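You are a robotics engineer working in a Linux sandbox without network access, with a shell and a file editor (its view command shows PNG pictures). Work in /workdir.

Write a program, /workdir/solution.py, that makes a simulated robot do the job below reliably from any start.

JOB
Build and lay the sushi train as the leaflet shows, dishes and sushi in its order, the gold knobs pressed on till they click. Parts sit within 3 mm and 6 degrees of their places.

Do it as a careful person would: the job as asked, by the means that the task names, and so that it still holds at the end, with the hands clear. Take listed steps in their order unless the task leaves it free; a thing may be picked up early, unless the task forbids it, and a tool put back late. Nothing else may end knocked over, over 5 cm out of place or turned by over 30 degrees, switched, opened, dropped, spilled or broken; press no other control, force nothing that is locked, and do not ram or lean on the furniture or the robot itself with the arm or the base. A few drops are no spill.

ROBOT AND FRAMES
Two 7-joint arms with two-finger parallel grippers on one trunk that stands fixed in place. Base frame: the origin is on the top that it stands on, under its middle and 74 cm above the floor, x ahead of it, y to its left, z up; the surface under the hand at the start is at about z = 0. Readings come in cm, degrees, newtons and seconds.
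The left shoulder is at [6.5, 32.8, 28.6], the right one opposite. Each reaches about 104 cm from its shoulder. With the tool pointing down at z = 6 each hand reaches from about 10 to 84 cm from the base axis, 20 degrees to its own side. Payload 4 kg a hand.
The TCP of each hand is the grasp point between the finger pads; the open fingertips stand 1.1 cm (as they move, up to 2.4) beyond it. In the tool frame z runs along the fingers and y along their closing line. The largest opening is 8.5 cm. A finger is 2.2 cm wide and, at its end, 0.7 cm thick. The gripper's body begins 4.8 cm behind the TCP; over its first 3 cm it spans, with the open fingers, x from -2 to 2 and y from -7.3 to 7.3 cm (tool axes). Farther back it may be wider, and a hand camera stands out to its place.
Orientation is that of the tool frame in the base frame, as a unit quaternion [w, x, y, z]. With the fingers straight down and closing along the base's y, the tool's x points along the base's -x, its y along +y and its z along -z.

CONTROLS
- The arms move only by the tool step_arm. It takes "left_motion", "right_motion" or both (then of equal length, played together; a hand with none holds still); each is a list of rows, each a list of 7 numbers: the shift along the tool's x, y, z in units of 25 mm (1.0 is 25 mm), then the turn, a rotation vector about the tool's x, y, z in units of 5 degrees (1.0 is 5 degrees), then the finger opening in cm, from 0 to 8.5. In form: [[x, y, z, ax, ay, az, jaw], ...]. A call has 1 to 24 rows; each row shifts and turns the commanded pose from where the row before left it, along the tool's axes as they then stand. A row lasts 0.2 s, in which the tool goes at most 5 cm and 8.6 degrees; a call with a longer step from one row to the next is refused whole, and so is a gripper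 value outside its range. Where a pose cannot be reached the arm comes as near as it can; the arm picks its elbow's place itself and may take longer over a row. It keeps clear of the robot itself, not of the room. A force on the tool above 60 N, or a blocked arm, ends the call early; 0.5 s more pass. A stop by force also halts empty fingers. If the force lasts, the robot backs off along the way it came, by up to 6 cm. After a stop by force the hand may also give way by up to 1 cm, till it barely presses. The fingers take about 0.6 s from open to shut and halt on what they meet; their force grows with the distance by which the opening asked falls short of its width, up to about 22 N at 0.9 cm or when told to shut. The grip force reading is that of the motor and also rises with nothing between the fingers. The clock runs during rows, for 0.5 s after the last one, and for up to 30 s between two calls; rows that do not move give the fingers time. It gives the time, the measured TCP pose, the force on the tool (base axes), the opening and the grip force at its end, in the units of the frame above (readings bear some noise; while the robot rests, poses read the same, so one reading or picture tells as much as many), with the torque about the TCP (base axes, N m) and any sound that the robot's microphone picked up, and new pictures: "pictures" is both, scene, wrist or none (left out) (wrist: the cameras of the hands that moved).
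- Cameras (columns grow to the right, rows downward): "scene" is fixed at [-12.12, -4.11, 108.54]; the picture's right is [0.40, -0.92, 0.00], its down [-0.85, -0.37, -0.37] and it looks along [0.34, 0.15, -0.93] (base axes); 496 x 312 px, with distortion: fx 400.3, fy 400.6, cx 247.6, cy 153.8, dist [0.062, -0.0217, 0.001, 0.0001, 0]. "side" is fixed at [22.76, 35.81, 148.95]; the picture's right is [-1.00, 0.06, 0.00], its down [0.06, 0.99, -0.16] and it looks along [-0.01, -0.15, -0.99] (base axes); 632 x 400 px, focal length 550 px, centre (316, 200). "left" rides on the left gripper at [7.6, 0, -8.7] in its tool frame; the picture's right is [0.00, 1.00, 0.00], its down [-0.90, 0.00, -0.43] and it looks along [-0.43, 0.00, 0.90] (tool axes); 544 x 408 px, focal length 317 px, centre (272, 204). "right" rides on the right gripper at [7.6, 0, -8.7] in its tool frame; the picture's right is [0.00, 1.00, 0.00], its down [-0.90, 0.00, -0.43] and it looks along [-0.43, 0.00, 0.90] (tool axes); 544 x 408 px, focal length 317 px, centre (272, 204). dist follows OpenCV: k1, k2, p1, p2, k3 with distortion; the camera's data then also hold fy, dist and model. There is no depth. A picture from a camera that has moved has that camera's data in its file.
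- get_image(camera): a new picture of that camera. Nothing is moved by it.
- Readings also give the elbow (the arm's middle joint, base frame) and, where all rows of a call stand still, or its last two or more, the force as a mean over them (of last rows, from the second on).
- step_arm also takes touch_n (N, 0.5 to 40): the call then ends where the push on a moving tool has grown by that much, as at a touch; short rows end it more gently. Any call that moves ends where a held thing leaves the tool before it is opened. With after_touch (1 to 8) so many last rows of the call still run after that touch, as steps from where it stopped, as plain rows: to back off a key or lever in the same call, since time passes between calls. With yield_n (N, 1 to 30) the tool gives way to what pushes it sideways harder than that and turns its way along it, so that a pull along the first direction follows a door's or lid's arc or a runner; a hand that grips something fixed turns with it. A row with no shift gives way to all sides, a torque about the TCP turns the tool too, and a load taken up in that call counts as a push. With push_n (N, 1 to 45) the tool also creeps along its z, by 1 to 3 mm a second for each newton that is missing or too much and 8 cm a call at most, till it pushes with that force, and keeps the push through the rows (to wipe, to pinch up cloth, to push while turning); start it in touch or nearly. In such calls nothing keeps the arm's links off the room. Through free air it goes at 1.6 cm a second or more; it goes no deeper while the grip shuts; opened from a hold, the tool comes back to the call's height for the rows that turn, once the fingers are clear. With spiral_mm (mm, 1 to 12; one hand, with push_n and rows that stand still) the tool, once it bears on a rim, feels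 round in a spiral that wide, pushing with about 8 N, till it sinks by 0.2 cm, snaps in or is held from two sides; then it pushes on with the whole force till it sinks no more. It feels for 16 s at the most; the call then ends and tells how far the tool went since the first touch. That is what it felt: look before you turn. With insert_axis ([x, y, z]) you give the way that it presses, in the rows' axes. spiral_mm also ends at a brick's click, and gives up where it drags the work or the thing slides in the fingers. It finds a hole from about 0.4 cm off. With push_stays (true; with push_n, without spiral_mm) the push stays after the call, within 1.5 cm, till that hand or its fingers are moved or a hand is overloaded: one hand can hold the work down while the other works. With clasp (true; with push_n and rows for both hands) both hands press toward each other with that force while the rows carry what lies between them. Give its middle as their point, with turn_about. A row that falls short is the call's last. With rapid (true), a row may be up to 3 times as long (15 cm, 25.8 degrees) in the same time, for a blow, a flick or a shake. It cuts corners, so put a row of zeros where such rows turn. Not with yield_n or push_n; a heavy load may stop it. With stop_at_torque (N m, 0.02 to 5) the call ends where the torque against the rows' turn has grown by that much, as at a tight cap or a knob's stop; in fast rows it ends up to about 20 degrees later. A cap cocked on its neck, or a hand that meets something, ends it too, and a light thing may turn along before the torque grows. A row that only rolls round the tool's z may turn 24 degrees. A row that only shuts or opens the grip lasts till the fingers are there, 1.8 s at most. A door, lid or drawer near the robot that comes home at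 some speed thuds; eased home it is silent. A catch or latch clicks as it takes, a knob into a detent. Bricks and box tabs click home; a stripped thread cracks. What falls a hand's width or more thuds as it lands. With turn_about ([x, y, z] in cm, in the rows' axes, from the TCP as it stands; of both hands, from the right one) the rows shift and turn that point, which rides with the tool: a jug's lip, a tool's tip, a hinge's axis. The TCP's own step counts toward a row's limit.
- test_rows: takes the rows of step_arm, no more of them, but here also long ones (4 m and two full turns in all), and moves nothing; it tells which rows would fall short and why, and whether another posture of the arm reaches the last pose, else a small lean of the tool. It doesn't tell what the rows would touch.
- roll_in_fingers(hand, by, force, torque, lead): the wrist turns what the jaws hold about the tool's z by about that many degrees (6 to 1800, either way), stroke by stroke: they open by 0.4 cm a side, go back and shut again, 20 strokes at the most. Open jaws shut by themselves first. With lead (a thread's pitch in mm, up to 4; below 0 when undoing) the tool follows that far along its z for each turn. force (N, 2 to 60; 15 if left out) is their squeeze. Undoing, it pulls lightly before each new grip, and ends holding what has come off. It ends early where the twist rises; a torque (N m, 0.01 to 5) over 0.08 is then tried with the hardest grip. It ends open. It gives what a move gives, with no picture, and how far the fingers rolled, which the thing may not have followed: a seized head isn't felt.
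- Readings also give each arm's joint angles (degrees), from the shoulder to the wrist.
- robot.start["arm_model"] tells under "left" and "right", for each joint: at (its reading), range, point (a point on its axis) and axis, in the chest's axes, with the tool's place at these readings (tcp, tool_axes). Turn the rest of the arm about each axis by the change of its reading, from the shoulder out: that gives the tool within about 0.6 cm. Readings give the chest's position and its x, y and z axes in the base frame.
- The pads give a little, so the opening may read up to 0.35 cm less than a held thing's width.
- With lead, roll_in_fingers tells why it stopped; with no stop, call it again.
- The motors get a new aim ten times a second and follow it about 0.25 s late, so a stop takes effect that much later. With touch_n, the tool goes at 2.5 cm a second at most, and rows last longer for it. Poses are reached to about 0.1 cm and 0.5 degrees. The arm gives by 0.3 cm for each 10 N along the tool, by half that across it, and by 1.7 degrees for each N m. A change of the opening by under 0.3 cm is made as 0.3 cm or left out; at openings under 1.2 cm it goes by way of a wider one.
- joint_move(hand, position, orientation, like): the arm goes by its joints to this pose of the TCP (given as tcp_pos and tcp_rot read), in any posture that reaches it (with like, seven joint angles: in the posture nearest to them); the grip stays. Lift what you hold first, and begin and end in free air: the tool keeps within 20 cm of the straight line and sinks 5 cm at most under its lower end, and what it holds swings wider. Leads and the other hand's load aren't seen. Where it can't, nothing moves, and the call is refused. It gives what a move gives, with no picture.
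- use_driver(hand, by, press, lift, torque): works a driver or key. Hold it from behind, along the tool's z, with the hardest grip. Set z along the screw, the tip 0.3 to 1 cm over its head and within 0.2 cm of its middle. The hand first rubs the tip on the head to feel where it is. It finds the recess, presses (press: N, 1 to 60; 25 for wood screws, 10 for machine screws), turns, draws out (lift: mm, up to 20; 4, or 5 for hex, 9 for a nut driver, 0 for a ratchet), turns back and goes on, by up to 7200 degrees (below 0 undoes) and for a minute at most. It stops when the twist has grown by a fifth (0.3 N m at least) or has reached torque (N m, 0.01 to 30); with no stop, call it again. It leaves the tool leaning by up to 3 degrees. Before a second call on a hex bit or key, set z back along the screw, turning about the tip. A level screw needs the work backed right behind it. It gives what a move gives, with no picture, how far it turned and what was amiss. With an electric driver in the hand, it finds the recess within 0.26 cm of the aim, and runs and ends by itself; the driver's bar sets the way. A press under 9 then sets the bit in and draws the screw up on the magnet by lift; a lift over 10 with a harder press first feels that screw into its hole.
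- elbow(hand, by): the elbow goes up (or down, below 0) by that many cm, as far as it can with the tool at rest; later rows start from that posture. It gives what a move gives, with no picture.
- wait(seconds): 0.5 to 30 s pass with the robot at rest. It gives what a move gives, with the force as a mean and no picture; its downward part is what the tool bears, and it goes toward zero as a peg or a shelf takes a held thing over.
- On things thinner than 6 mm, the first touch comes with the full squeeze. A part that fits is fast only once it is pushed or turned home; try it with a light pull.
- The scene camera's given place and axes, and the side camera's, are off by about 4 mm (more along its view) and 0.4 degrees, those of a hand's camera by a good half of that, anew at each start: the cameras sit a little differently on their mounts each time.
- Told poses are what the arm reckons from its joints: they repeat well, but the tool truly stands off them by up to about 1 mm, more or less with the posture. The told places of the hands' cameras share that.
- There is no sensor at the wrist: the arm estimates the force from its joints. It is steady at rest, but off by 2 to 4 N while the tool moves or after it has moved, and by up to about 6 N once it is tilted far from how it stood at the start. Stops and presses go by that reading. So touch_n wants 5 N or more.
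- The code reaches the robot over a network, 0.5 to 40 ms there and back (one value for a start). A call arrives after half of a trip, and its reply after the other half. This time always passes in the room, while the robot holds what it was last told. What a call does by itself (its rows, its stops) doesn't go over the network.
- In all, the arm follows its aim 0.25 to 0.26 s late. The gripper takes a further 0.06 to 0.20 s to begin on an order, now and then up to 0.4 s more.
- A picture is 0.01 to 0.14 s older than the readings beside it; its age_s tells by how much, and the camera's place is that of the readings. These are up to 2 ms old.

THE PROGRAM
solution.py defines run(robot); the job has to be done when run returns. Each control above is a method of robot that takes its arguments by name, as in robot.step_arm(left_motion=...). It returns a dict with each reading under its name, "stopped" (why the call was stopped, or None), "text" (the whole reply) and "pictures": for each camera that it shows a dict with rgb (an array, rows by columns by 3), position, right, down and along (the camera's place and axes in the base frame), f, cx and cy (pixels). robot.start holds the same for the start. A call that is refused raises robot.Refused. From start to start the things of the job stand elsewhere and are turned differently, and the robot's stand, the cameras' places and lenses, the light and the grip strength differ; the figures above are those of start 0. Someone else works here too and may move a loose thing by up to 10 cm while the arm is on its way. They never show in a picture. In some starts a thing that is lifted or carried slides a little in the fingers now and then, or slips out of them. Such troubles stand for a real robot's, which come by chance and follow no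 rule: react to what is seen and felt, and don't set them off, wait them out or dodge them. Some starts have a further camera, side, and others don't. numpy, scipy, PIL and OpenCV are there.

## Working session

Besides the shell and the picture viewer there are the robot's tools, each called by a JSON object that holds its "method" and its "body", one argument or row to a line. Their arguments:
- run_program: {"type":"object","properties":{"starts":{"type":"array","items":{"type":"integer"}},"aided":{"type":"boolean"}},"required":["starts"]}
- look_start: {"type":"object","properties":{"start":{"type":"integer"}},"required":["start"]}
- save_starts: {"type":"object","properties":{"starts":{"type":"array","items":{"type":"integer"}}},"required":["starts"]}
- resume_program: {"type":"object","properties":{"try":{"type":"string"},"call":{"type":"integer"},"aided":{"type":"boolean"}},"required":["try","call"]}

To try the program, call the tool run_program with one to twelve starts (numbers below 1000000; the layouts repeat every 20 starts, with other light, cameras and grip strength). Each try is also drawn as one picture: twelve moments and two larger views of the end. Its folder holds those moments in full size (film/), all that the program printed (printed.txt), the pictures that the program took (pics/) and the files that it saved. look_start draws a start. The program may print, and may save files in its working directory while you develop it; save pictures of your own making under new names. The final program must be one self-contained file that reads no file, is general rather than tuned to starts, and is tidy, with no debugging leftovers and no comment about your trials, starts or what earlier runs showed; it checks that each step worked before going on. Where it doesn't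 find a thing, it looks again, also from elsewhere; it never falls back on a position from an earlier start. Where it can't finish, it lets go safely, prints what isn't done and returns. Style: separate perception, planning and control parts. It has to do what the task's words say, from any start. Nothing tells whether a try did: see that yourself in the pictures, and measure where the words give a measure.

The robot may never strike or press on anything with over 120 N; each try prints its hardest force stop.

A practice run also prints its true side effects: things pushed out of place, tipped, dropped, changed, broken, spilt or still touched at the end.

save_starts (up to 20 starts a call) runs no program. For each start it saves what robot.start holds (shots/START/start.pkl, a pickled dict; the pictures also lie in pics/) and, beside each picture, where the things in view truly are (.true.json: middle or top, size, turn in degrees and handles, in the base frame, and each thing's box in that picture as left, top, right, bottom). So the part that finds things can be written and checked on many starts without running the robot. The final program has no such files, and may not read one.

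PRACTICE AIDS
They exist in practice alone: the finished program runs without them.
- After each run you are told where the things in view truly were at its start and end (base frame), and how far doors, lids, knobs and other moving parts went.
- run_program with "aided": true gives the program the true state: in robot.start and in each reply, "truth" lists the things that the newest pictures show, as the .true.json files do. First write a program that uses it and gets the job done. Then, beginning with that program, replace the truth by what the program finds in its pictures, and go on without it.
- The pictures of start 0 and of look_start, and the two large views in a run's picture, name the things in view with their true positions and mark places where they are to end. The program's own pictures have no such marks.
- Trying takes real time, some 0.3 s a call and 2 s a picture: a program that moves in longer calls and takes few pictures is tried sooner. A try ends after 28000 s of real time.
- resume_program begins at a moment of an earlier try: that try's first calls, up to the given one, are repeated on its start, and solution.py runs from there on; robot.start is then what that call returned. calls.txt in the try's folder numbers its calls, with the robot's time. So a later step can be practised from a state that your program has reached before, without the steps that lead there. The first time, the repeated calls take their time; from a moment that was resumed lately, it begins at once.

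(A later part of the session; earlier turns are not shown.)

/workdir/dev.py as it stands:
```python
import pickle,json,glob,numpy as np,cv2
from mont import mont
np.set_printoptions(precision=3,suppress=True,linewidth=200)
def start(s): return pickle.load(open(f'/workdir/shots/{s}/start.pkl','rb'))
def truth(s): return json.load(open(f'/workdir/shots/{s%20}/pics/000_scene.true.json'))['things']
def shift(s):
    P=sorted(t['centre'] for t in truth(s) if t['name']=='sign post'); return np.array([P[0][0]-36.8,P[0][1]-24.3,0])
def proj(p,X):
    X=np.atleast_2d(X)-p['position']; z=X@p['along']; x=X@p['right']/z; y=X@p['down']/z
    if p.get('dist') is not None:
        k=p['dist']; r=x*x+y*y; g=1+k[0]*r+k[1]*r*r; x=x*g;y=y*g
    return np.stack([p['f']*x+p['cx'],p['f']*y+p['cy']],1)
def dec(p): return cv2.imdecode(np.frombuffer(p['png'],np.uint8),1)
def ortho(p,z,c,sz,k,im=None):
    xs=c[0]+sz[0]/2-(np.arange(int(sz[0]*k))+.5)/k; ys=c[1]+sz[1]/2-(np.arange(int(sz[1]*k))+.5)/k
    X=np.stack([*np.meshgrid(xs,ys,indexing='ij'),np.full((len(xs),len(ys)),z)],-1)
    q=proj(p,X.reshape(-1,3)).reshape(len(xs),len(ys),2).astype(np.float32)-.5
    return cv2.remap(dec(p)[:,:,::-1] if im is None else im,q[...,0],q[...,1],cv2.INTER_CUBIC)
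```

```bash
cd /workdir && cat src/60_planning.py src/70_control.py
```

```text
# ======================================================================================
# Planning: postures, routes, viewpoints and grasps
# ======================================================================================

SWIVELS = np.array([0, -15, 15, -30, 30, -48, 48])
HOVER, SPARES, RELEASE = 5.0, (1.6, 0.7), 0.7

Stance = namedtuple('Stance', 'hand tool joints')
Grasp = namedtuple('Grasp', 'part hand hold width opening hover')
Grasp.__doc__ = """hold: the part's pose in the tool frame; hover: the stance from which the hand comes at it."""


def crowding(gap, least, ample):
    """A cost that is zero for an ample gap, rises to one and is infinite below the least."""
    return np.where(gap < least, np.inf, np.clip((ample - gap) / (ample - least), 0, 1) ** 2)


def leaning_cost(tools):
    """A cost that grows with the tool's lean from straight down, and is infinite beyond the most."""
    lean = 180 - tilt_of(tools)
    return np.where(lean < 63, lean / 40 + (lean / 48) ** 3, np.inf)


def cheapest(options, complaint):
    """Of pairs of a cost and a choice, the choice that costs least."""
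    options = [option for option in options if np.isfinite(option[0])]
    if not options:
        raise NoWay(complaint)
    return min(options, key=lambda option: option[0])[1]


def shortest_path(lengths):
    """Nodes of the shortest way from node 0 to node 1, or None."""
    best, before = np.full(len(lengths), np.inf), {}
    best[0], waiting = 0, set(range(len(lengths)))
    while 1 in waiting:
        node = min(waiting, key=lambda k: best[k])
        if np.isinf(best[node]):
            return None
        waiting.remove(node)
        for k in np.flatnonzero(best[node] + lengths[node] < best):
            best[k], before[k] = best[node] + lengths[node, k], node
    path = [1]
    while path[0]:
        path.insert(0, int(before[path[0]]))
    return path


def load_spheres(kind, hold):
    """Spheres, in the tool frame, that cover a held part."""
    rows = []
    for solid in placed(hold, kind.solids):
        half = solid.half + [solid.radius, solid.radius, 0]
        size = max(half.min(), 0.7)
        grids = [np.linspace(-1, 1, 2 * int(h / size) - 1) * (h - size) if h >= 2 * size else [0] for h in half]
        radius = np.linalg.norm(np.where(half >= 2 * size, np.minimum(half, size), half))
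        rows += [(*centre, radius) for centre in apply(solid.pose, list(product(*grids)))]
    return np.array(rows)


def gripping(grip, azimuth, pitch, offset, depth):
    """The tool's pose(s) in the frame of a part that it grips."""
    return (grip.frame @ turn('z', azimuth) @ turn('y', pitch) @ DOWN
            @ shift(offset, 0, depth - fingertip(grip.width)))


def grip_styles(grip, pose, offsets):
    """The ways to use a grip from above, in batches with the plainest first: prices, holds and their styles.

    Holds of one style are alike when it comes to setting the part down.
    """
    rows = np.array(list(product(grip.azimuths, range(-180, 180, 10), offsets, grip.depths)))
    tools = gripping(grip, *rows.T)
    roll, ranks = np.abs(pose @ tools)[:, 2, 1], np.arange(len(rows)) % len(grip.depths)
    prices = leaning_cost(pose @ tools) + 8 * roll ** 2 + 4.8 * rows[:, 2] ** 2 + 0.8 * ranks
    order = [k for k in np.argsort(prices.round(3), kind='stable') if np.isfinite(prices[k]) and roll[k] < 0.3]
    batches = [order[k:k + 24] for k in range(0, len(order), 24)]
    if tilt_of(pose) < 1:
        rows[:, 0] = grip.azimuths[0]
    return [(prices[batch], inverse(tools[batch]), rows[batch]) for batch in batches]


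def end_grips(kind):
    """Grips across a part's height, for one that lies on its side."""
    if kind is SIGN:
        return [Grip(shift(x) @ turn('x', 90), kind.height, (0, 180), (0.4, 0.1)) for x in (-POST_Y, POST_Y)]
    return [Grip(turn('x', 90), kind.height, (0, 180), (0.35, 0.15))] if kind.height < 6 else []


def fittings(kind, goal):
    """Placements into a goal pose. A placement gives, for a hold, tool poses and what each of them costs."""
    poses = goal @ turn('z', np.arange(0, 360, kind.period or 15))
    return lambda hold: (poses @ inverse(hold), np.zeros(len(poses)))


class Planner:
    """Finds collision-free ways for either arm in the scene as it is believed to be."""

    def __init__(self, scene, arms, other_joints):
        """other_joints tells, for a hand, how its arm stands while the other one works."""
        self.scene, self.arms, self.other_joints = scene, arms, other_joints

    def surroundings(self, hand):
        joints = self.other_joints(other(hand))
        return self.scene.room() + TRUNK + ([] if joints is None else arm_solids(other(hand), joints))

    def limb_gap(self, hand, joints):
        elbow, wrist, tool = forward_kinematics(hand, joints)
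        gap = clearance(self.surroundings(hand) + [TABLE], limb_centres(hand, elbow, wrist), LIMB_RADIUS)
        return np.minimum(gap, folding_gap(hand, elbow, tool) - 1)

    def postures(self, hand, tools):
        """Joint angles (n x k x 7) and a cost (n) for n straight moves through k tool poses each."""
        joints = inverse_kinematics(hand, tools[:, None], SWIVELS[:, None])
        valid = (np.ptp(joints, axis=2) < 45).all(-1)
        for barred in self.arms.refused[hand]:
            valid &= np.abs(joints[:, :, 0] - barred).max(-1) > 10
        cost = np.full(valid.shape, np.inf)
        if valid.any():
            spare = np.minimum(joints[valid] - JOINT_LOW, JOINT_HIGH - joints[valid]).min((1, 2))
            cost[valid] = 2 * crowding(self.limb_gap(hand, joints[valid]).min(1), 1.0, 5) + crowding(spare, 0, 12)
        cost += (SWIVELS / 50) ** 2
        return joints[np.arange(len(tools)), cost.argmin(1)], cost.min(1)

    def hand_cost(self, hand, tools, opening, things, least=0.15, ample=1.0):
        """Cost of the hand's nearness to anything at each tool pose."""
        spheres = hand_spheres(opening)
        centres, radii = apply(tools, spheres[:, :3]), spheres[:, 3]
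        body = np.where(spheres[:, 2] < -4, 0.35, 0.0)
        return (crowding(clearance(things, centres, radii + body, ample), least, ample)
                + crowding(clearance(self.surroundings(hand), centres, radii + 3 * body, 2.0), 0.3, 2.0)
                + crowding(clearance(self.scene.ground(), centres, radii + body, 0.4), 0.08, 0.2))

    def effort(self, hand, joints):
        return np.abs(joints - self.arms.joints(hand)).max(-1) / 180

    def stance(self, hand, tools):
        """The easiest stance at one of some tool poses."""
        joints, cost = self.postures(hand, tools[:, None])
        return cheapest([(c, Stance(hand, tool, q[0])) for c, tool, q in zip(cost, tools, joints)],
                        f'no posture for the {hand} arm')

    def parking(self, hand):
        places = self.scene.board @ shift(np.array([-3, 1, -7]), 47 * SIDE[hand], 22)
        return self.stance(hand, places @ turn('z', 180) @ DOWN)

    def swing_gap(self, hand, start, end, spheres, solids):
        """Least gap at each sample of a move that is straight in the joints."""
        steps = np.linspace(0, 1, 3 + int(np.abs(end - start)[:6].max() / 1.2 + abs(end - start)[6] / 6))
        joints = start + steps[:, None] * (end - start)
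        centres = apply(forward_kinematics(hand, joints)[2], spheres[:, :3])
        return np.minimum(clearance(solids, centres, spheres[:, 3], 2.0), self.limb_gap(hand, joints))

    def route(self, goal, spheres):
        """Stances to swing through, so that the spheres on the tool and the arm stay clear."""
        hand = goal.hand
        solids = self.scene.things() + self.scene.ground() + self.surroundings(hand)
        nodes, verdicts = [Stance(hand, self.arms.tool(hand), self.arms.joints(hand)), goal], {}
        ends = [self.swing_gap(hand, end.joints, end.joints, spheres, solids)[0] for end in nodes]

        def clear(i, j):
            if (i, j) not in verdicts:
                least = min([1.5] + [ends[k] - 0.15 for k in (i, j) if k < 2])
                gaps = self.swing_gap(hand, nodes[i].joints, nodes[j].joints, spheres, solids)
                verdicts[i, j] = verdicts[j, i] = gaps.min() >= least and np.median(gaps) >= min(least + 0.7, 1.5)
            return verdicts[i, j]

        if clear(0, 1):
            return [goal]
        for scatter in (0, 12, 25):
            nodes += self.waypoints(*nodes[:2], scatter, spheres, solids)
            joints = np.array([node.joints for node in nodes])
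            places = np.array([origin(node.tool) for node in nodes])
            lengths = (np.abs(joints[:, None] - joints).max(-1) + 25 + places[:, 2] / 2
                       + np.linalg.norm(places[:, None] - places, axis=-1))
            for edge in verdicts:
                lengths[edge] += 0 if verdicts[edge] else np.inf
            for _ in range(150):
                path = shortest_path(lengths)
                if not path:
                    break
                blocked = next((edge for edge in zip(path, path[1:]) if not clear(*edge)), None)
                if blocked is None:
                    return [nodes[k] for k in path[1:]]
                lengths[blocked] = lengths[blocked[::-1]] = np.inf
        self.arms.refused[hand].append(goal.joints)
        raise Setback(f'no clear route for the {hand} hand')

    def waypoints(self, start, goal, scatter, spheres, solids):
        """Free stances above both ends of a move and between them or, with scatter, anywhere round its way."""
        hand, tools = goal.hand, []
        if scatter:
            shares = np.clip(RANDOM.uniform(-0.3, 1.3, (400, 1)), 0, 1)
            joints = start.joints + shares * (goal.joints - start.joints) + RANDOM.normal(0, scatter, (400, 7))
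            joints = joints[((joints > JOINT_LOW + 3) & (joints < JOINT_HIGH - 3)).all(1)]
        else:
            middle = (origin(start.tool) + origin(goal.tool)) / 2
            for end in (start.tool, goal.tool):
                level = turn('z', heading_of(end[:3, 1]) - 90) @ DOWN
                tools += [moved_to(end, [*end[:2, 3], z]) for z in (17, 21.5, 26, 30) if z > end[2, 3] + 1]
                tools += [raised(end, 4), raised(end, -5), raised(end, -11)]
                for x, y in (middle[:2], end[:2, 3] - [7, 0], (self.scene.board[0, 3] - 10, middle[1]),
                             (self.scene.board[0, 3] - 12, end[1, 3])):
                    tools += [moved_to(level, [x, y, height]) for height in (15, 20, 24, 28)]
            joints, cost = self.postures(hand, np.array(tools)[:, None])
            joints = joints[np.isfinite(cost), 0]
        tools = forward_kinematics(hand, joints)[2]
        gaps = np.minimum(clearance(solids, apply(tools, spheres[:, :3]), spheres[:, 3], 2.0), self.limb_gap(hand, joints))
        fit = (gaps > 1.7) & (tools[:, 2, 2] < -0.45) & (tools[:, 2, 3] < 34)
        for barred in self.arms.refused[hand]:
            fit &= np.abs(joints - barred).max(-1) > 10
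        return [Stance(hand, tool, q) for tool, q in zip(tools[fit][:45], joints[fit])]

    def viewpoint(self, target, reach, hands=HANDS, best_slant=20, headings=range(0, 360, 20), apart=(), part=None):
        """A stance from which a hand's camera sees the target, from a direction unlike those in apart."""
        heading, slant, stretch = np.array(list(product(headings, (-15, 0, 10, 20, 30, 42, 55), (1, 1.2, 1.45)))).T
        tools = turn('z', heading) @ turn('y', 25.5 - slant) @ DOWN
        cameras = tools @ CAMERA_MOUNT
        sight = unit(cameras[:, :3, 2] - 0.05 * cameras[:, :3, 1])
        tools = moved_to(tools, target - (reach * stretch)[:, None] * sight - origin(cameras))
        rays = target - sight[:, None] * np.linspace(2.2, 15, 20)[:, None]
        common = 3 * (stretch - 1) + 4 * np.clip(1.2 - clearance(self.scene.things(part), rays, 0, 1.2), 0, 1.5)
        common += ((slant - best_slant) / 22) ** 2
        for direction in apart:
            common += 16 * np.clip(sight @ unit(direction) - 0.75, 0, 1)
        options = []
        for hand in hands:
            joints, cost = self.postures(hand, tools[:, None])
            fit = np.isfinite(cost)
            if fit.any():
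                cost = (cost + common + self.effort(hand, joints[:, 0]))[fit] + self.hand_cost(
                    hand, tools[fit], self.arms.jaw[hand], self.scene.things(), 1.5, 3.0)
                cost += self.crossing(hand, target)
                options.append((cost.min(), Stance(hand, tools[fit][cost.argmin()], joints[fit][cost.argmin(), 0])))
        return cheapest(options, 'no place to look from')

    def crossing(self, hand, point):
        """Cost of reaching over to the other hand's side."""
        return 0.04 * max(0, -SIDE[hand] * (point[1] - self.scene.board[1, 3]))

    def descents(self, hand, tools, width, spare, rise, things, own=()):
        """Cost and hover joints of coming straight down to each tool pose with the jaws round a part."""
        joints, cost = self.postures(hand, np.stack([raised(tools, rise), tools], 1))
        for height, opening, solids in ((0, width, things), (0, width + spare, things),
                                        (rise / 3, width + spare, things), (rise, width + spare, [*things, *own])):
            fit = np.isfinite(cost)
            if fit.any():
                cost[fit] += self.hand_cost(hand, raised(tools[fit], height), opening, solids)
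        return cost, joints[:, 0]

    def deliveries(self, part, hand, hold, width, placements, rise):
        """Tool poses that set a held part down, their costs and the joints that hover above them."""
        tools, costs = placements(hold)
        costs = costs + leaning_cost(tools)
        fit = np.isfinite(costs)
        if not fit.any():
            return tools[:0], costs[:0], []
        cost, joints = self.descents(hand, tools[fit], width, RELEASE, rise, self.scene.things(part))
        return tools[fit], cost + costs[fit], joints

    def delivery(self, grasp, placements, rise):
        """The stance from which a held part is lowered by rise into the best of some placements."""
        tools, costs, joints = self.deliveries(grasp.part, grasp.hand, grasp.hold, grasp.width, placements, rise)
        return cheapest([(cost + self.effort(grasp.hand, q), Stance(grasp.hand, raised(tool, rise), q))
                         for tool, cost, q in zip(tools, costs, joints)], f'no way to set the {grasp.part.name} down')

    def grasp(self, part, grips, placements=None, rise=HOVER, offsets=(0, -0.5, 0.5)):
        """The best grasp of a part that also suits one of the placements; offsets: from the middle of the pads."""
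        things, options = self.scene.things(part), [(np.inf, None)]
        poses = [part.pose] + [part.pose @ turn('x', 180)] * bool(part.kind.flips and tilt_of(part.pose) > 45)

        @lru_cache(maxsize=None)
        def onward_cost(hand, number, *style):
            hold = inverse(gripping(grips[number], *style))
            return min(self.deliveries(part, hand, hold, grips[number].width, placements, rise)[1], default=np.inf)

        batches = [(*batch, number, pose) for number, grip in enumerate(grips) for pose in poses
                   for batch in grip_styles(grip, pose, offsets)]
        for (prices, holds, styles, number, pose), hand, spare in product(
                sorted(batches, key=lambda batch: batch[0][0]), HANDS, SPARES):
            width, prices = grips[number].width, prices + self.crossing(hand, origin(pose)) + 0.7 * (spare < 1)
            if prices[0] >= options[-1][0]:
                continue
            tools = pose @ inverse(holds)
            costs, joints = self.descents(hand, tools, width, spare, HOVER, things, part.solids())
            costs = np.nan_to_num(costs + prices + self.effort(hand, joints), nan=np.inf, posinf=np.inf)
            for k in np.argsort(costs):
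                if costs[k] < options[-1][0] and placements:
                    costs[k] += onward_cost(hand, number, *styles[k])
                if costs[k] < options[-1][0]:
                    hover = Stance(hand, raised(tools[k], HOVER), joints[k])
                    options.append((costs[k], Grasp(part, hand, holds[k], width, width + spare, hover)))
        return cheapest(options, f'no way to grasp the {part.name}')

    def free_spots(self, part, near, count=4):
        """Points on the board with the most room round them, and a cost for each."""
        grid = np.array([(x, s * y, BOARD_TOP) for x in range(-11, 12, 2) for y in range(19, 36, 2) for s in (-1, 1)])
        points = apply(self.scene.board, grid)
        room = clearance(self.scene.things(part), points[:, None] + EZ / 2, 0.0, 9.0)
        costs = (9 - room) / 3 + np.linalg.norm(points - near, axis=1) / 25
        costs += np.clip(part.radius + 2 - (BOARD_HALF - np.abs(grid[:, :2])).min(1), 0, 9) / 6
        spots = []
        for k in np.argsort(costs):
            if len(spots) < count and all(np.linalg.norm(points[k] - point) > 6.5 for point, _ in spots):
                spots.append((points[k], costs[k] / 2))
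        return spots

    def restings(self, part, near, up=EZ):
        """Placements on a free spot of the board, with about this direction of the part upward."""
        things, spots = self.scene.things(part), self.free_spots(part, near)
        heading, lean = np.array(list(product(range(0, 360, 30), range(-60, 61, 10)))).T
        turns = turn('z', heading) @ turn('y', lean) @ DOWN
        foot = part.hull[part.hull[:, 2] < part.hull[:, 2].min() + 0.02]
        slack = 0.6 * np.degrees(np.arctan2(foot[:, 1].max(), part.kind.height / 2)) if up[2] > 0.9 else 15

        def placements(hold):
            misses = np.degrees(np.arccos(np.clip((turns @ hold)[:, 2, :3] @ up, -1, 1))) / slack
            poses = np.concatenate([moved_to(turns[misses < 1] @ hold, point) for point, _ in spots])
            costs = np.concatenate([2 * misses[misses < 1] ** 2 + cost for _, cost in spots])
            if len(poses):
                poses = raised(poses, BOARD_TOP - apply(poses, part.hull)[..., 2].min(1))
                points = apply(poses, part.hull[::4])
                costs += crowding(clearance(things, points, 0.0, 3.0), 1.2, 3.0)
                costs[(self.scene.level(points, 1.5) != BOARD_TOP).any(1)] = np.inf
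            return poses @ inverse(hold), costs

        return placements

    def righting(self, part):
        """A grasp and placements that stand a part upright on the board or, failing that, bring it into the open."""
        near, up = origin(part.pose), part.pose[2, :3]
        choices = [(part.kind.grips, EZ)]
        if tilt_of(part.pose) > 150 and part.kind.name != 'dish':
            choices += [(part.kind.grips, EY), (part.kind.grips, EX)]
        if tilt_of(part.pose) > 45:
            choices += [(part.kind.grips, up), (end_grips(part.kind), up)]
        for offsets, (grips, way) in product(((0, -0.5, 0.5), (-0.85, 0.85)), choices):
            placements = self.restings(part, near, way)
            try:
                return self.grasp(part, grips, placements, offsets=offsets), placements
            except NoWay:
                continue
        raise NoWay(f'no way to grasp the {part.name}')

    def handover(self, grasp):
        """A stance that offers the sign, held by a tube's ends, and the other hand's hold of its panel there."""
        giver, taker, grip = grasp.hand, other(grasp.hand), SIGN.grips[0]
        points = [point for point, _ in self.free_spots(grasp.part, origin(self.arms.tool(giver)))]
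        poses = np.array([shift(*point[:2], z) @ turn('z', heading) @ turn('x', roll) for point in points
                          for z in (9, 14) for heading in range(0, 360, 15) for roll in (-45, 45)])
        poses = poses[(poses[:, 1, 2] * SIDE[taker] > 0.5) & ((poses @ inverse(grasp.hold))[:, 2, 2] < -0.5)]
        things, giving = self.scene.things(), poses @ inverse(grasp.hold)
        joints, common = self.postures(giver, np.stack([giving, giving @ shift(z=-HOVER)], 1))
        common += (self.hand_cost(giver, giving, grasp.opening, things, 1.0, 3.0) + poses[:, 2, 3] / 10
                   + crowding(clearance(things, apply(poses, grasp.part.hull[::4])), 1.5, 3.0))
        options = []
        for azimuth in grip.azimuths:
            hold = inverse(gripping(grip, azimuth, 0, 0, grip.depths[0]))
            taking = poses @ inverse(hold)
            costs = (common + self.postures(taker, np.stack([taking @ shift(z=-HOVER), taking], 1))[1]
                     + self.hand_cost(taker, taking, 3.0, things, 1.0, 3.0))
            options += [(cost, (Stance(giver, tool, q[0]), hold)) for cost, tool, q in zip(costs, giving, joints)]
        return cheapest(options, 'no place to hand the sign over')
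# ======================================================================================
# Control: moving the arms and the grippers
# ======================================================================================

class Arms:
    """Commands to the robot, and its latest readings."""

    def __init__(self, robot):
        self.robot, self.reply = robot, dict(robot.start)
        self.jaw = {hand: OPEN for hand in HANDS}
        self.refused = {hand: [] for hand in HANDS}
        self.sounds = ''

    def call(self, control, **arguments):
        try:
            reply = getattr(self.robot, control)(**arguments)
        except self.robot.Refused as refusal:
            raise Setback(f'{control} was refused: {refusal}')
        self.reply.update(reply)
        self.sounds += ' ' + str(reply.get('heard') or '')
        return reply['stopped']

    def tool(self, hand):
        w, x, y, z = self.reply[hand + '_tcp_rot']
        return shift(*self.reply[hand + '_tcp_pos']) @ spin(Rotation.from_quat([x, y, z, w]).as_rotvec(degrees=True))

    def joints(self, hand):
        return np.array(self.reply[hand + '_joint angles'], float)

    def width(self, hand):
        return self.reply[hand + '_grip_width']

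    def height(self, hand):
        return self.reply[hand + '_tcp_pos'][2]

    def holds(self, hand, width):
        """Whether the fingers press on something of about this width."""
        return self.reply[hand + '_gripper_force'] > 0.8 and 0.6 * width < self.width(hand) < width + 0.4

    def play(self, hand, rows, **options):
        """Send rows of a shift and a turn in the tool's axes; tells why they were stopped, if they were."""
        rows = [[*map(float, np.r_[row[:3] / 2.5, row[3:] / 5]), float(self.jaw[hand])] for row in np.array(rows)]
        return self.call('step_arm', **{hand + '_motion': rows}, **options)

    def rows_to(self, hand, goal, step):
        start = self.tool(hand)
        way, twist = origin(goal) - origin(start), rotation_between(start, goal)
        count = int(np.clip(np.ceil(max(np.linalg.norm(way) / step, np.linalg.norm(twist) / 7)), 1, 23))
        return [np.r_[way @ (start @ spin(twist * k / count))[:3, :3], twist] / count for k in range(count)]

    def glide(self, hand, goal, step=2.5, **options):
        """Move the tool along a straight line."""
        return self.play(hand, self.rows_to(hand, goal, step) + [np.zeros(6)], **options)

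    def pause(self, hand, rows=1, **options):
        return self.play(hand, np.zeros((rows, 6)), **options)

    def lower(self, hand, goal, step=0.15, force=5.0, **options):
        """Move towards a pose until the hand feels a touch; tells how far above the pose it stopped."""
        self.glide(hand, goal, step, touch_n=force, **options)
        return self.height(hand) - goal[2, 3]

    def swing(self, stance):
        """Move by the joints into a stance."""
        x, y, z, w = Rotation.from_matrix(stance.tool[:3, :3]).as_quat().tolist()
        try:
            stopped = self.call('joint_move', hand=stance.hand, position=origin(stance.tool).tolist(),
                                orientation=[w, x, y, z], like=stance.joints.tolist())
        except Setback:
            self.refused[stance.hand].append(stance.joints)
            raise
        if stopped:
            raise Setback(f'the {stance.hand} arm was stopped: {stopped}')

    def set_jaw(self, hand, opening, **options):
        self.jaw[hand] = float(np.clip(opening, 0, OPEN))
        self.pause(hand, 2, **options)
```

```bash
cd /workdir && cat src/75_skills.py src/80_job.py x/log.py lg.py
```

```text
# ======================================================================================
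# Control: looking, picking and placing
# ======================================================================================

SURVEYS = (((10, 33), (-12, 33), (-13, 4), (13, 9)),
           ((0, 43), (-18, 19), (0, 0), (15, 22)),
           ((-20, 40), (-22, 3), (-2, 18), (16, 42)))
TRIAL_OFFSETS = np.array([(0, 0), (1, 0), (-1, 0), (0, 0.9), (0, -0.9), (2, 0), (-2, 0), (1, 0.9), (-1, -0.9),
                          (1, -0.9), (-1, 0.9), (3, 0), (-3, 0), (0, 1.8), (0, -1.8)]) * 0.14


class Worker:
    """The skills of the two hands. Each leaves the hands in free air, also when it fails."""

    def __init__(self, robot, scene):
        self.scene, self.arms = scene, Arms(robot)
        self.eyes = Eyes(self.arms, scene)
        self.planner = Planner(scene, self.arms, self.parked_joints)
        self.router = Planner(scene, self.arms, self.arms.joints)
        self.parkings, self.grasp, self.last_hand = {}, None, HANDS[0]

    # ---- getting about

    def parked_joints(self, hand):
        return self.parkings[hand].joints if hand in self.parkings else None

    def move(self, stance):
        """Swing along a clear route, with whatever the hand holds."""
        spheres = hand_spheres(self.arms.width(stance.hand))
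        loaded = self.grasp and self.grasp.hand == stance.hand
        if loaded:
            spheres = np.vstack([spheres, load_spheres(self.grasp.part.kind, self.grasp.hold)])
        for node in self.router.route(stance, spheres):
            self.arms.swing(node)
            if loaded:
                self.check_hold()

    def park(self, hand):
        self.parkings[hand] = self.planner.parking(hand)
        if distance(self.arms.tool(hand), self.parkings[hand].tool) > 1:
            self.move(self.parkings[hand])

    def go(self, stance):
        """Get the other hand out of the way, then move."""
        self.park(other(stance.hand))
        self.last_hand = stance.hand
        self.move(stance)

    def rise(self, hand, height=HOVER, **options):
        self.arms.glide(hand, raised(self.arms.tool(hand), height), 1.5, **options)

    # ---- looking

    def shoot(self, hand):
        self.arms.pause(hand, pictures='wrist')
        return self.eyes.shot(hand)

    def look(self, stance):
        self.go(stance)
        return self.eyes.note(self.shoot(stance.hand))

    def survey(self, targets, hands):
        """Shots from well above these points, and above their mirror images on the right half of the board."""
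        for hand in hands:
            for x, y in targets:
                target = apply(self.scene.board, [x, SIDE[hand] * y, BOARD_TOP])
                for _ in range(2):
                    try:
                        self.go(self.planner.viewpoint(target, 29, (hand,), 8, (160, 180, 200)))
                    except Setback:
                        continue
                    yield self.shoot(hand)
                    break

    def get_to_know_site(self):
        """Find the board, then look the whole work place over with both hands."""
        arms, eyes = self.arms, self.eyes
        shots = [eyes.shot(hand) for hand in HANDS]
        for hand in HANDS:
            if arms.height(hand) > 25:
                arms.glide(hand, raised(arms.tool(hand), 24 - arms.height(hand)), 4.0, pictures='scene')
        for _ in range(3):
            if eyes.overview():
                break
            for hand in HANDS:
                arms.glide(hand, shift(0, 6 * SIDE[hand]) @ arms.tool(hand), pictures='scene', touch_n=10)
        else:
            raise Setback('the green board is not seen')
        for targets in SURVEYS:
            shots += self.survey(targets, HANDS[::-1])
            try:
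                return eyes.learn_site(shots)
            except Setback as setback:
                print(f'looking again, as {setback}')
        raise Setback('the work place is not recognised')

    def search(self, near=None):
        """Look for the parts whose place is unknown: first round a point, then all over."""
        eyes = self.eyes
        eyes.find(CLEAR)
        if near is not None and eyes.missing():
            self.arms.set_jaw(self.last_hand, OPEN)
            self.look(self.planner.viewpoint(np.r_[near[:2], BOARD_TOP], 27, best_slant=5))
            eyes.find(CLEAR)
        for targets in SURVEYS:
            if eyes.missing():
                for shot in self.survey(targets, (self.last_hand, other(self.last_hand))):
                    eyes.note(shot)
                    eyes.find(CLEAR)
                    if not eyes.missing():
                        return
                eyes.find(FOUND)

    def inspect(self, part):
        """Look closely at a part from two sides, to tell how it lies."""
        centre, reach = origin(part.pose), 17 + 4 * (part.radius > 3)
        first = self.planner.viewpoint(centre, reach, best_slant=25, part=part)
        sights = [self.look(first)]
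        if part.pose is not None:
            seen_from = centre - origin(sights[0].view.camera)
            sights.append(self.look(self.planner.viewpoint(centre, reach, (first.hand,), 35, apart=[seen_from], part=part)))
        if part.pose is None:
            raise Setback(f'the {part.name} is not where it was seen')
        self.eyes.inspect(part, sights)
        part.inspected = True

    # ---- picking

    def pick(self, grasp, lift=HOVER):
        """Take a part, after a last look from right above it."""
        arms, part, hand = self.arms, grasp.part, grasp.hand
        arms.set_jaw(hand, grasp.opening)
        sight = self.look(grasp.hover)
        planned = raised(grasp.hover.tool, -HOVER) @ grasp.hold
        pose = None if part.pose is None else self.eyes.track(part, planned, self.eyes.sights[-3:] if tilt_of(planned) > 1 else [sight])
        if pose is None:
            part.pose, self.eyes.sights = None, [sight]
            raise Setback(f'the {part.name} is not where it was seen')
        if distance(pose, planned) > 0.7:
            part.pose, part.inspected = pose, False
            raise Setback(f'the {part.name} is a little off from where it was seen')
        tool = pose @ inverse(grasp.hold)
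        self.eyes.forget()
        arms.glide(hand, raised(tool, min(HOVER - 0.5, 3.5)), 1.5)
        self.close_on(grasp, tool, raised(tool, HOVER))
        self.rise(hand, lift)
        self.check_hold()

    def close_on(self, grasp, tool, retreat):
        """Bring the open fingers round a part and close them; if that fails, go back."""
        arms, part, hand = self.arms, grasp.part, grasp.hand
        part.inspected = False
        blocked = arms.glide(hand, tool, 0.4, touch_n=7) and distance(arms.tool(hand), tool) > 0.2
        if not blocked:
            arms.set_jaw(hand, grasp.width - part.kind.squeeze)
            if arms.holds(hand, grasp.width):
                miss = inverse(arms.tool(hand)) @ tool
                hold = shift(miss[0, 3], 0, miss[2, 3]) @ turn('y', rotation_between(np.eye(4), miss)[1]) @ grasp.hold
                self.grasp, part.pose = grasp._replace(hold=hold), None
                return
            arms.set_jaw(hand, grasp.opening)
        arms.glide(hand, retreat, 1.5)
        raise Setback(f'the fingers {"were blocked at" if blocked else "missed"} the {part.name}')

    def check_hold(self):
        grasp = self.grasp
        if not self.arms.holds(grasp.hand, grasp.width):
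            self.grasp = None
            self.eyes.forget()
            raise Setback(f'the {grasp.part.name} has slipped out of the fingers')

    # ---- placing

    def carry(self, placements, rise):
        """Take the held part above the best placement, and look at it and at what lies below."""
        grasp = self.grasp
        stance = self.planner.delivery(grasp, placements, rise)
        self.go(stance)
        shot = self.shoot(grasp.hand)
        self.check_hold()
        hold, before, after = self.eyes.hold(grasp, shot)
        return stance, self.eyes.note(shot, placed(shot.tool @ grasp.hold, grasp.part.kind.solids))

    def release(self, pose, lift=HOVER):
        """Let go of the held part, which should then be at a pose, and look at it from above."""
        grasp, self.grasp = self.grasp, None
        self.arms.set_jaw(grasp.hand, max(grasp.width + RELEASE, 1.5))
        grasp.part.pose = levelled(grasp.part.kind, pose)
        self.eyes.forget()
        self.rise(grasp.hand, lift)

    def set_down(self, placements):
        """Put the held part down on the board."""
        grasp, arms = self.grasp, self.arms
        stance, _ = self.carry(placements, HOVER)
        tool = raised(stance.tool, -HOVER)
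        arms.glide(grasp.hand, raised(tool, 1.2), 0.8, touch_n=8)
        arms.lower(grasp.hand, raised(tool, -0.1 if grasp.part.kind.squeeze < 0.4 else -0.5))
        pose = tool @ grasp.hold
        if tilt_of(pose) < 45:
            pose = shift(*pose[:2, 3], BOARD_TOP + grasp.part.kind.height / 2) @ turn('z', heading_of(pose[:3, 0]))
        self.release(pose)

    def hand_over(self):
        """Pass the sign from the hand that holds it by its edges to the other, which takes it by its faces."""
        arms, given = self.arms, self.grasp
        part, giver, taker, width = given.part, given.hand, other(given.hand), SIGN.grips[0].width
        offer, hold = self.planner.handover(given)
        self.go(offer)
        pose = arms.tool(giver) @ given.hold
        arms.set_jaw(taker, width + 2.5)
        hover = self.router.stance(taker, (pose @ inverse(hold) @ shift(z=-HOVER))[None])
        try:
            part.pose = pose
            self.move(hover)
            part.pose = None
            seen = Judge(part, [self.eyes.note(self.shoot(taker))], self.scene, origin(pose)).polished(pose)
            self.check_hold()
            if seen.quality > FOUND:
                pose = seen.pose
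            self.close_on(Grasp(part, taker, hold, width, width + 2.5, hover), pose @ inverse(hold), hover.tool)
            arms.set_jaw(giver, given.width + 1.6)
            arms.glide(giver, arms.tool(giver) @ shift(z=-HOVER), 1.5)
            part.pose = pose
            self.park(giver)
        finally:
            part.pose = None
        self.check_hold()

    def set_upright(self, part):
        """Stand a part up on a free spot of the board, or at least bring it a step nearer to that."""
        near = origin(part.pose)
        if part.kind is SIGN and tilt_of(part.pose) > 45:
            self.pick(self.planner.grasp(part, end_grips(SIGN)))
            self.hand_over()
            placements = self.planner.restings(part, near)
        else:
            grasp, placements = self.planner.righting(part)
            self.pick(grasp)
        self.set_down(placements)

    def feel_in(self, seat, travel):
        """Lower the held part into the mouth of its place; where it meets the rim, try a little beside."""
        arms, hand = self.arms, self.grasp.hand
        bite, ways = min(travel, 1.2), turn('z', heading_of(seat[:3, 1]) - 90)[:3, :2]
        for offset in TRIAL_OFFSETS:
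            aim = shift(*ways @ offset) @ seat
            arms.glide(hand, raised(aim, travel + 0.45), 0.6, touch_n=8)
            short = arms.lower(hand, raised(aim, travel - bite))
            self.check_hold()
            if short < 0.45:
                return aim
            self.rise(hand, 0.4)
        arms.glide(hand, raised(seat, travel + 2))
        raise Setback(f'the {self.grasp.part.name} does not go into its place')

    def fit(self, step):
        """Pick a part up and put it into its place on the base."""
        arms, scene, part = self.arms, self.scene, step.part
        rise = step.travel + 2.5
        beside = distance(part.pose, scene.base @ step.place) < step.travel + 1
        self.pick(self.planner.grasp(part, part.kind.grips, fittings(part.kind, scene.base @ step.place), rise),
                  max(HOVER, rise * beside))
        hand, planned_base = self.grasp.hand, scene.base
        stance, sight = self.carry(fittings(part.kind, scene.base @ step.place), rise)
        self.eyes.fit_base(sight)
        seat = scene.base @ inverse(planned_base) @ raised(stance.tool, -rise)
        arms.sounds = ''
        if step.travel > 1:
            seat = self.feel_in(seat, step.travel)
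        if arms.height(hand) > seat[2, 3] + 1.2:
            arms.glide(hand, raised(seat, 0.9), 0.6, touch_n=8)
        if part.kind is KNOB:
            arms.lower(hand, raised(seat, -0.5), force=14)
        else:
            arms.lower(hand, raised(seat, 0.0 if part.kind.squeeze < 0.4 else -0.3))
        self.check_hold()
        self.release(scene.base @ step.place, max(HOVER, rise - part.kind.height / 2))
        if part.kind is KNOB and 'snap' not in arms.sounds:
            self.press_home(hand, part)

    def press_home(self, hand, knob):
        """Press a knob down on its post with the shut fingers until it clicks."""
        arms = self.arms
        top = apply(knob.pose, [0, 0, KNOB.height / 2 + fingertip(0)])
        heading = heading_of(arms.tool(hand)[:3, 1]) - 90
        tool = shift(*top) @ turn('z', heading) @ DOWN
        arms.set_jaw(hand, 0)
        arms.glide(hand, raised(tool, 2.0))
        arms.lower(hand, raised(tool, -1.0), force=28)
        self.rise(hand)
        arms.set_jaw(hand, KNOB.grips[0].width + RELEASE)
        if 'snap' not in arms.sounds:
            print('a knob was pressed home, but no click was heard')

    def check_place(self, step, hand):
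        """Whether a part is seen to sit in its place."""
        part = step.part
        part.done = True
        sight = self.eyes.note(self.shoot(hand))
        self.eyes.fit_base(sight)
        goal = self.scene.base @ step.place
        match = Judge(part, [sight], self.scene, origin(goal)).tracked(goal)
        twist = wrap(heading_of(match.pose[:3, 0]) - heading_of(goal[:3, 0]), 180)
        part.done = match.quality > -1 and distance(match.pose, goal) < 5
        return part.done, match, goal

    def put_aside(self):
        """Set down whatever is held, the way it is held."""
        if self.grasp:
            self.check_hold()
            grasp, tool = self.grasp, self.arms.tool(self.grasp.hand)
            try:
                self.set_down(self.planner.restings(grasp.part, origin(tool)))
            except NoWay:
                self.set_down(self.planner.restings(grasp.part, origin(tool), (DOWN @ grasp.hold)[2, :3]))

    def withdraw(self):
        """Let go safely and take both hands clear."""
        for action in (self.put_aside, self.put_straight_down, lambda: self.park(self.last_hand),
                       lambda: self.park(other(self.last_hand))):
            try:
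                action()
            except Setback as setback:
                print(f'while withdrawing: {setback}')

    def put_straight_down(self):
        if self.grasp:
            hand, tool = self.grasp.hand, self.arms.tool(self.grasp.hand)
            self.arms.lower(hand, moved_to(tool, [*tool[:2, 3], 2.5]), 0.5)
            self.release(self.arms.tool(hand) @ self.grasp.hold)
# ======================================================================================
# The job
# ======================================================================================

Step = namedtuple('Step', 'part place travel')
Step.__doc__ = """place: the part's final pose in the base's frame; travel: how far it slides in to get there."""

MENU = (('red', 'egg'), ('blue', 'carrot'), ('white', 'roll'), ('green', 'beetroot'), ('black', 'cucumber'))
POST_TOP, DISH_FLOOR = DECK_TOP + POST.height, 7.0
ATTEMPTS = 12


def leaflet_steps():
    """The leaflet's steps in their order; its dishes and sushi run from left to right."""
    def step(name, kind, spot, foot, mouth):
        return Step(Part(name, kind), shift(*spot, foot + kind.height / 2) @ turn('z', 90), mouth - foot)

    posts = (('left', (0, POST_Y)), ('right', (0, -POST_Y)))
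    steps = [step('soy flask', FLASK, (0, 0), DECK_TOP, DECK_TOP + 0.4)]
    steps += [step(f'{side} post', POST, spot, DECK_TOP, SOCKET_TOP) for side, spot in posts]
    steps += [step(f'{side} sleeve', SLEEVE, spot, SOCKET_TOP, POST_TOP) for side, spot in posts]
    steps += [step('sign', SIGN, (0, 0), SOCKET_TOP + SLEEVE.height, POST_TOP)]
    steps += [step(f'{side} knob', KNOB, spot, POST_TOP - 1.45, POST_TOP) for side, spot in posts]
    steps += [step(f'{paint} dish', dish_kind(paint), seat, BELT_TOP, SEAT_TOP) for (paint, _), seat in zip(MENU, SEATS)]
    steps += [step(f'{sushi} sushi', ROLL if sushi == 'roll' else nigiri_kind(sushi), seat, DISH_FLOOR, DISH_FLOOR + 0.5)
              for (_, sushi), seat in zip(MENU, SEATS)]
    return steps


def advance(worker, step):
    """Do the next thing that brings a part nearer to its place."""
    part = step.part
    if not part.inspected and (tilt_of(part.pose) > 1 or worker.scene.near_step(part, part.pose)):
        worker.inspect(part)
    elif tilt_of(part.pose) > 1:
        worker.set_upright(part)
    else:
        try:
            worker.fit(step)
        except NoWay:
            worker.put_aside() if worker.grasp else worker.set_upright(part)
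        else:
            worker.check_place(step, worker.last_hand)


def carry_out(worker, step):
    """Work at a step until it is seen to be done, or the attempts are used up."""
    part, near = step.part, None
    for _ in range(ATTEMPTS):
        try:
            worker.put_aside()
            if worker.eyes.missing():
                worker.search(near)
            if part.pose is None:
                raise Setback(f'the {part.name} is not found')
            near = origin(part.pose)
            advance(worker, step)
        except Setback as setback:
            print(f'{part.name}: {setback}')
            if part.pose is None:
                near = origin(worker.arms.tool(worker.last_hand))
        if part.done:
            return
    raise Setback(f'the {part.name} could not be put in its place')


def run(robot):
    scene, steps = Scene(), leaflet_steps()
    scene.parts = [step.part for step in steps]
    worker = Worker(robot, scene)
    try:
        worker.get_to_know_site()
        for step in steps:
            carry_out(worker, step)
    except Setback as setback:
        print(f'giving up: {setback}')
    if scene.board is not None:
        worker.withdraw()
    undone = [part.name for part in scene.parts if not part.done]
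    print('not done: ' + ', '.join(undone) if undone else 'the sushi train is built and laid')
import pickle, sys, time
np.set_printoptions(precision=2, suppress=True, linewidth=200)
LOG, W = [], []
def ev(*a):
    with open('events.txt', 'a') as f:
        print(f"{W[0].arms.reply['clock']:6.1f}", *a, file=f)
_print = print
def print(*a, **k):
    _print(*a, **k)
    if 'file' not in k and W: ev('##', *a)
def wrapm(cls, name, after=None, before=None):
    f = getattr(cls, name)
    def g(s, *a, **k):
        if before: before(s, *a, **k)
        r = f(s, *a, **k)
        if after: after(s, r, *a, **k)
        return r
    setattr(cls, name, g)
def stack():
    f = sys._getframe(); n = []
    while f: n.append(f.f_code.co_name); f = f.f_back
    return [x for x in n if x in vars(Worker) and x not in ('shoot', 'look')]
def log_shot(e, shot, hand):
    w = W[0]; r = w.arms.reply; p = dict(shot.picture); p['png'] = cv2.imencode('.png', p.pop('rgb'))[1].tobytes(); g = w.grasp
    p.update(tag=stack(), hand=hand, tool=shot.tool, solids=[tuple(s) for s in shot.solids], width=r[hand + '_grip_width'], truth=r.get('truth'), clock=r['clock'],
             board=w.scene.board, base=w.scene.base, leaflet=w.scene.leaflet, poses=[(q.name, q.pose, q.done) for q in w.scene.parts],
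             held=g and (g.part.name, g.hand, g.hold), mounts=dict(e.mounts), gains=dict(e.gains), step=CUR[0])
    with open('log.pkl', 'ab') as f: pickle.dump(p, f)
    LOG.append(0)
CUR = [None]
wrapm(Worker, '__init__', lambda s, r, *a: W.append(s))
wrapm(Eyes, 'shot', log_shot)
def B(p): return None if p is None else (origin(p) - origin(W[0].scene.board) * [1, 1, 0]).round(2)
wrapm(Eyes, 'learn_site', lambda s, r, *a: ev('site', origin(s.scene.board), round(heading_of(s.scene.base[:3, 0]), 2), [(p.name, None if p.pose is None else round(tilt_of(p.pose))) for p in s.scene.parts if p.pose is None or tilt_of(p.pose) > 1]))
wrapm(Eyes, 'inspect', lambda s, r, p, *a: ev('inspect', p.name, B(p.pose), round(tilt_of(p.pose)), f'#{len(LOG)-1}'))
wrapm(Worker, 'search', before=lambda s, *a: ev('search', [p.name for p in s.eyes.missing()], f'#{len(LOG)}'))
wrapm(Worker, 'pick', before=lambda s, g, *a: ev('pick', g.part.name, g.hand, B(g.part.pose), 'tilt', round(tilt_of(g.part.pose)), 'lean', round(180 - tilt_of(g.hover.tool)), 'open', round(g.opening - g.width, 1), f'#{len(LOG)}'),
      after=lambda s, r, g, *a: ev('   got', s.arms.width(g.hand), s.arms.reply[g.hand + '_gripper_force']))
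def log_hold(s, r, g, shot):
    ev('   hold', (origin(r[0]) - origin(g.hold))[[0, 2]], round(np.degrees(Rotation.from_matrix(r[0][:3, :3] @ g.hold[:3, :3].T).as_rotvec())[1], 1), f'q {r[1].quality:.2f} {r[2].quality:.2f} a{r[2].area:.0f} #{len(LOG)-1}')
wrapm(Eyes, 'hold', log_hold)
wrapm(Arms, 'lower', lambda s, r, h, *a, **k: ev('   lower', round(r, 2), 'F', s.reply[h + '_contact_force'], 'stop' if s.reply['stopped'] else '', s.sounds.strip()))
def log_place(s, r, step, *a):
    m, goal = r[1:]; ev('   placed', (origin(m.pose) - origin(goal))[:2], round(wrap(heading_of(m.pose[:3, 0]) - heading_of(goal[:3, 0]), 180), 1), f'q{m.quality:.2f} a{m.area:.0f} #{len(LOG)-1}', r[0], f'cpu{time.process_time():.0f}')
wrapm(Worker, 'check_place', log_place)
def log_call(s, r, control, **k):
    if (r and 'as much as was asked' not in r) or s.reply.get('heard'): ev('   !', control, r, s.reply.pop('heard', None))
wrapm(Arms, 'call', log_call)
_carry_out = carry_out
def carry_out(worker, step):
    CUR[0] = step.part.name; _carry_out(worker, step)
"""Reading the logs of whole tries."""
from dev import *
import solution as S, sys, time
def read(run):
    L=[]
    with open(f'/workdir/runs/{run}/log.pkl','rb') as f:
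        while True:
            try: L.append(pickle.load(f))
            except EOFError: break
    for p in L: p['mounts']=L[-1]['mounts']; p['gains']=L[-1]['gains']
    return L
def shot(p): return S.Shot(p['hand'],dict(p,rgb=dec(p)),p['tool'],[S.Solid(*s) for s in p['solids']])
def view(p): s=shot(p); return S.View(s.picture,s.tool@p['mounts'][s.hand],s.solids)
_ST=None
def scene(p,L=None):
    global _ST
    _ST=_ST or S.leaflet_steps(); sc=S.Scene(); sc.board,sc.base,sc.leaflet=p['board'],p['base'],p['leaflet']; sc.parts=[s.part for s in _ST]; sc.steps={s.part.name:s for s in _ST}
    for q,(n,pose,done) in zip(sc.parts,p['poses']): q.pose,q.done=pose,done
    return sc
def bgr(v,g=.7): return (255*v.image[...,::-1]**g).astype(np.uint8).copy()
def outline(im,v,part,pose,k=1,org=(0,0),col=(255,0,255)):
    for lo,up,_ in part.kind.lofts:
        if len(lo)==2 or np.ptp(up,axis=0).max()>.1: cv2.polylines(im,[np.int32(((v.project(S.apply(pose,up))-org)*k-.5)*8)],True,col,1,cv2.LINE_AA,3)
def crop(v,part,pose,half=64,k=1.25,text='',more=()):
    c=v.project(S.origin(pose)).astype(int); im=cv2.getRectSubPix(bgr(v),(2*half,2*half),(c[0]-.5,c[1]-.5)); im=cv2.resize(im,None,fx=k,fy=k,interpolation=cv2.INTER_CUBIC)
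    o=im.copy(); outline(o,v,part,pose,k,c-half)
    for P in more: outline(o,v,part,P,k,c-half,(0,255,0))
    im=cv2.addWeighted(im,.6,o,.4,0); cv2.putText(im,text,(0,10),0,.38,(255,255,255)); return im
if __name__=='__main__':
    L=read(sys.argv[1]); I=[]
    for k in map(int,sys.argv[2:]):
        p=L[k]; v=view(p); sc=scene(p); im=bgr(v)
        o=im.copy()
        for q in sc.others(): outline(o,v,q,q.pose)
        if p['held']: outline(o,v,sc.steps[p['held'][0]].part,p['tool']@p['held'][2],col=(0,255,0)) if p['held'][1]==p['hand'] else 0
        im=cv2.addWeighted(im,.55,o,.45,0); cv2.putText(im,f"{k} {p['tag'][:1]} {p['step']}",(0,12),0,.5,(255,255,255)); I.append(im)
    mont(I,min(len(I),2 if len(I)<5 else 3),1 if len(I)<5 else .8)
```

```bash
cd /workdir && export OMP_NUM_THREADS=1 OPENBLAS_NUM_THREADS=1 && cat dev.py mont.py | head -50; ls runs; cat runs/013_start24/events.txt | tail -30; python3 lg.py 013_start24 30 31
```

```text
import pickle,json,glob,numpy as np,cv2
from mont import mont
np.set_printoptions(precision=3,suppress=True,linewidth=200)
def start(s): return pickle.load(open(f'/workdir/shots/{s}/start.pkl','rb'))
def truth(s): return json.load(open(f'/workdir/shots/{s%20}/pics/000_scene.true.json'))['things']
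def shift(s):
    P=sorted(t['centre'] for t in truth(s) if t['name']=='sign post'); return np.array([P[0][0]-36.8,P[0][1]-24.3,0])
def proj(p,X):
    X=np.atleast_2d(X)-p['position']; z=X@p['along']; x=X@p['right']/z; y=X@p['down']/z
    if p.get('dist') is not None:
        k=p['dist']; r=x*x+y*y; g=1+k[0]*r+k[1]*r*r; x=x*g;y=y*g
    return np.stack([p['f']*x+p['cx'],p['f']*y+p['cy']],1)
def dec(p): return cv2.imdecode(np.frombuffer(p['png'],np.uint8),1)
def ortho(p,z,c,sz,k,im=None):
    xs=c[0]+sz[0]/2-(np.arange(int(sz[0]*k))+.5)/k; ys=c[1]+sz[1]/2-(np.arange(int(sz[1]*k))+.5)/k
    X=np.stack([*np.meshgrid(xs,ys,indexing='ij'),np.full((len(xs),len(ys)),z)],-1)
    q=proj(p,X.reshape(-1,3)).reshape(len(xs),len(ys),2).astype(np.float32)-.5
    return cv2.remap(dec(p)[:,:,::-1] if im is None else im,q[...,0],q[...,1],cv2.INTER_CUBIC)
import cv2, numpy as np, sys
def mont(files, cols, scale=1.0, out='v/m.png', crop=None):
    ims=[]
    for f in files:
        im=cv2.imread(f) if isinstance(f,str) else f
        if im is None: continue
        if crop: im=im[crop[1]:crop[3],crop[0]:crop[2]]
        im=cv2.resize(im,None,fx=scale,fy=scale,interpolation=cv2.INTER_CUBIC if scale>1 else cv2.INTER_AREA)
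        ims.append(im)
    h=max(i.shape[0] for i in ims); w=max(i.shape[1] for i in ims)
    rows=(len(ims)+cols-1)//cols
    M=np.zeros((rows*h,cols*w,3),np.uint8)
    for k,i in enumerate(ims):
        M[k//cols*h:k//cols*h+i.shape[0],k%cols*w:k%cols*w+i.shape[1]]=i
    cv2.imwrite(out,M)
if __name__=='__main__':
    mont(sys.argv[4:],int(sys.argv[2]),float(sys.argv[3]),sys.argv[1])
002_start0
003_start0
004_start0
004_start13
004_start3
006_start1
007_start1
008_start1
009_start1
010_start1
011_start0
011_start15
011_start6
011_start7
012_start22
012_start23
012_start24
012_start27
012_start30
012_start31
012_start32
012_start33
012_start34
012_start36
012_start37
012_start38
013_start23
013_start24
013_start5
 161.7    hold [0.11 0.64] -7.3 q -0.64 -0.59 a2733 #22
 166.3    lower 0.09 F [0.1, 0.6, 0.0]  
 168.2    lower 0.31 F [-0.1, -0.4, 0.1] stop 
 171.5    placed [0.11 0.03] 0.0 q-0.23 a1840 #23 True cpu11
 171.5 pick left sleeve left [ 3.88 23.51  3.2 ] tilt 0 lean 0 open 1.6 #24
 184.8    got 1.76 26.6
 188.8    hold [ 0.06 -0.08] 0.6 q 0.82 0.81 a3278 #25
 193.6    lower -0.01 F [0.0, -0.2, 0.2]  
 199.5    lower 0.47 F [0.0, -0.2, 0.4] stop 
 203.4    placed [ 0.02 -0.01] 0.0 q0.62 a614 #26 True cpu13
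 203.4 pick right sleeve left [ 1.75 31.74  3.2 ] tilt 0 lean 0 open 1.6 #27
 214.8    got 1.76 26.7
 220.0    hold [ 0.06 -0.02] -0.1 q 0.85 0.85 a3214 #28
 224.8    lower 0.0 F [0.4, -1.0, -0.6]  
 230.6    lower 0.4 F [-0.1, 0.8, -0.2] stop 
 234.5    placed [0.03 0.03] 0.0 q0.60 a623 #29 True cpu14
 244.2 inspect sign [ 4.38 42.01  0.8 ] 90 #31
 244.2 ## sign: no way to grasp the sign
 244.2 ## sign: no way to grasp the sign
 244.2 ## sign: no way to grasp the sign
 244.2 ## sign: no way to grasp the sign
 244.2 ## sign: no way to grasp the sign
 244.2 ## sign: no way to grasp the sign
 244.2 ## sign: no way to grasp the sign
 244.2 ## sign: no way to grasp the sign
 244.2 ## sign: no way to grasp the sign
 244.2 ## sign: no way to grasp the sign
 244.2 ## sign: no way to grasp the sign
 244.2 ## giving up: the sign could not be put in its place
 251.3 ## not done: sign, left knob, right knob, red dish, blue dish, white dish, green dish, black dish, egg sushi, carrot sushi, roll sushi, beetroot sushi, cucumber sushi
```

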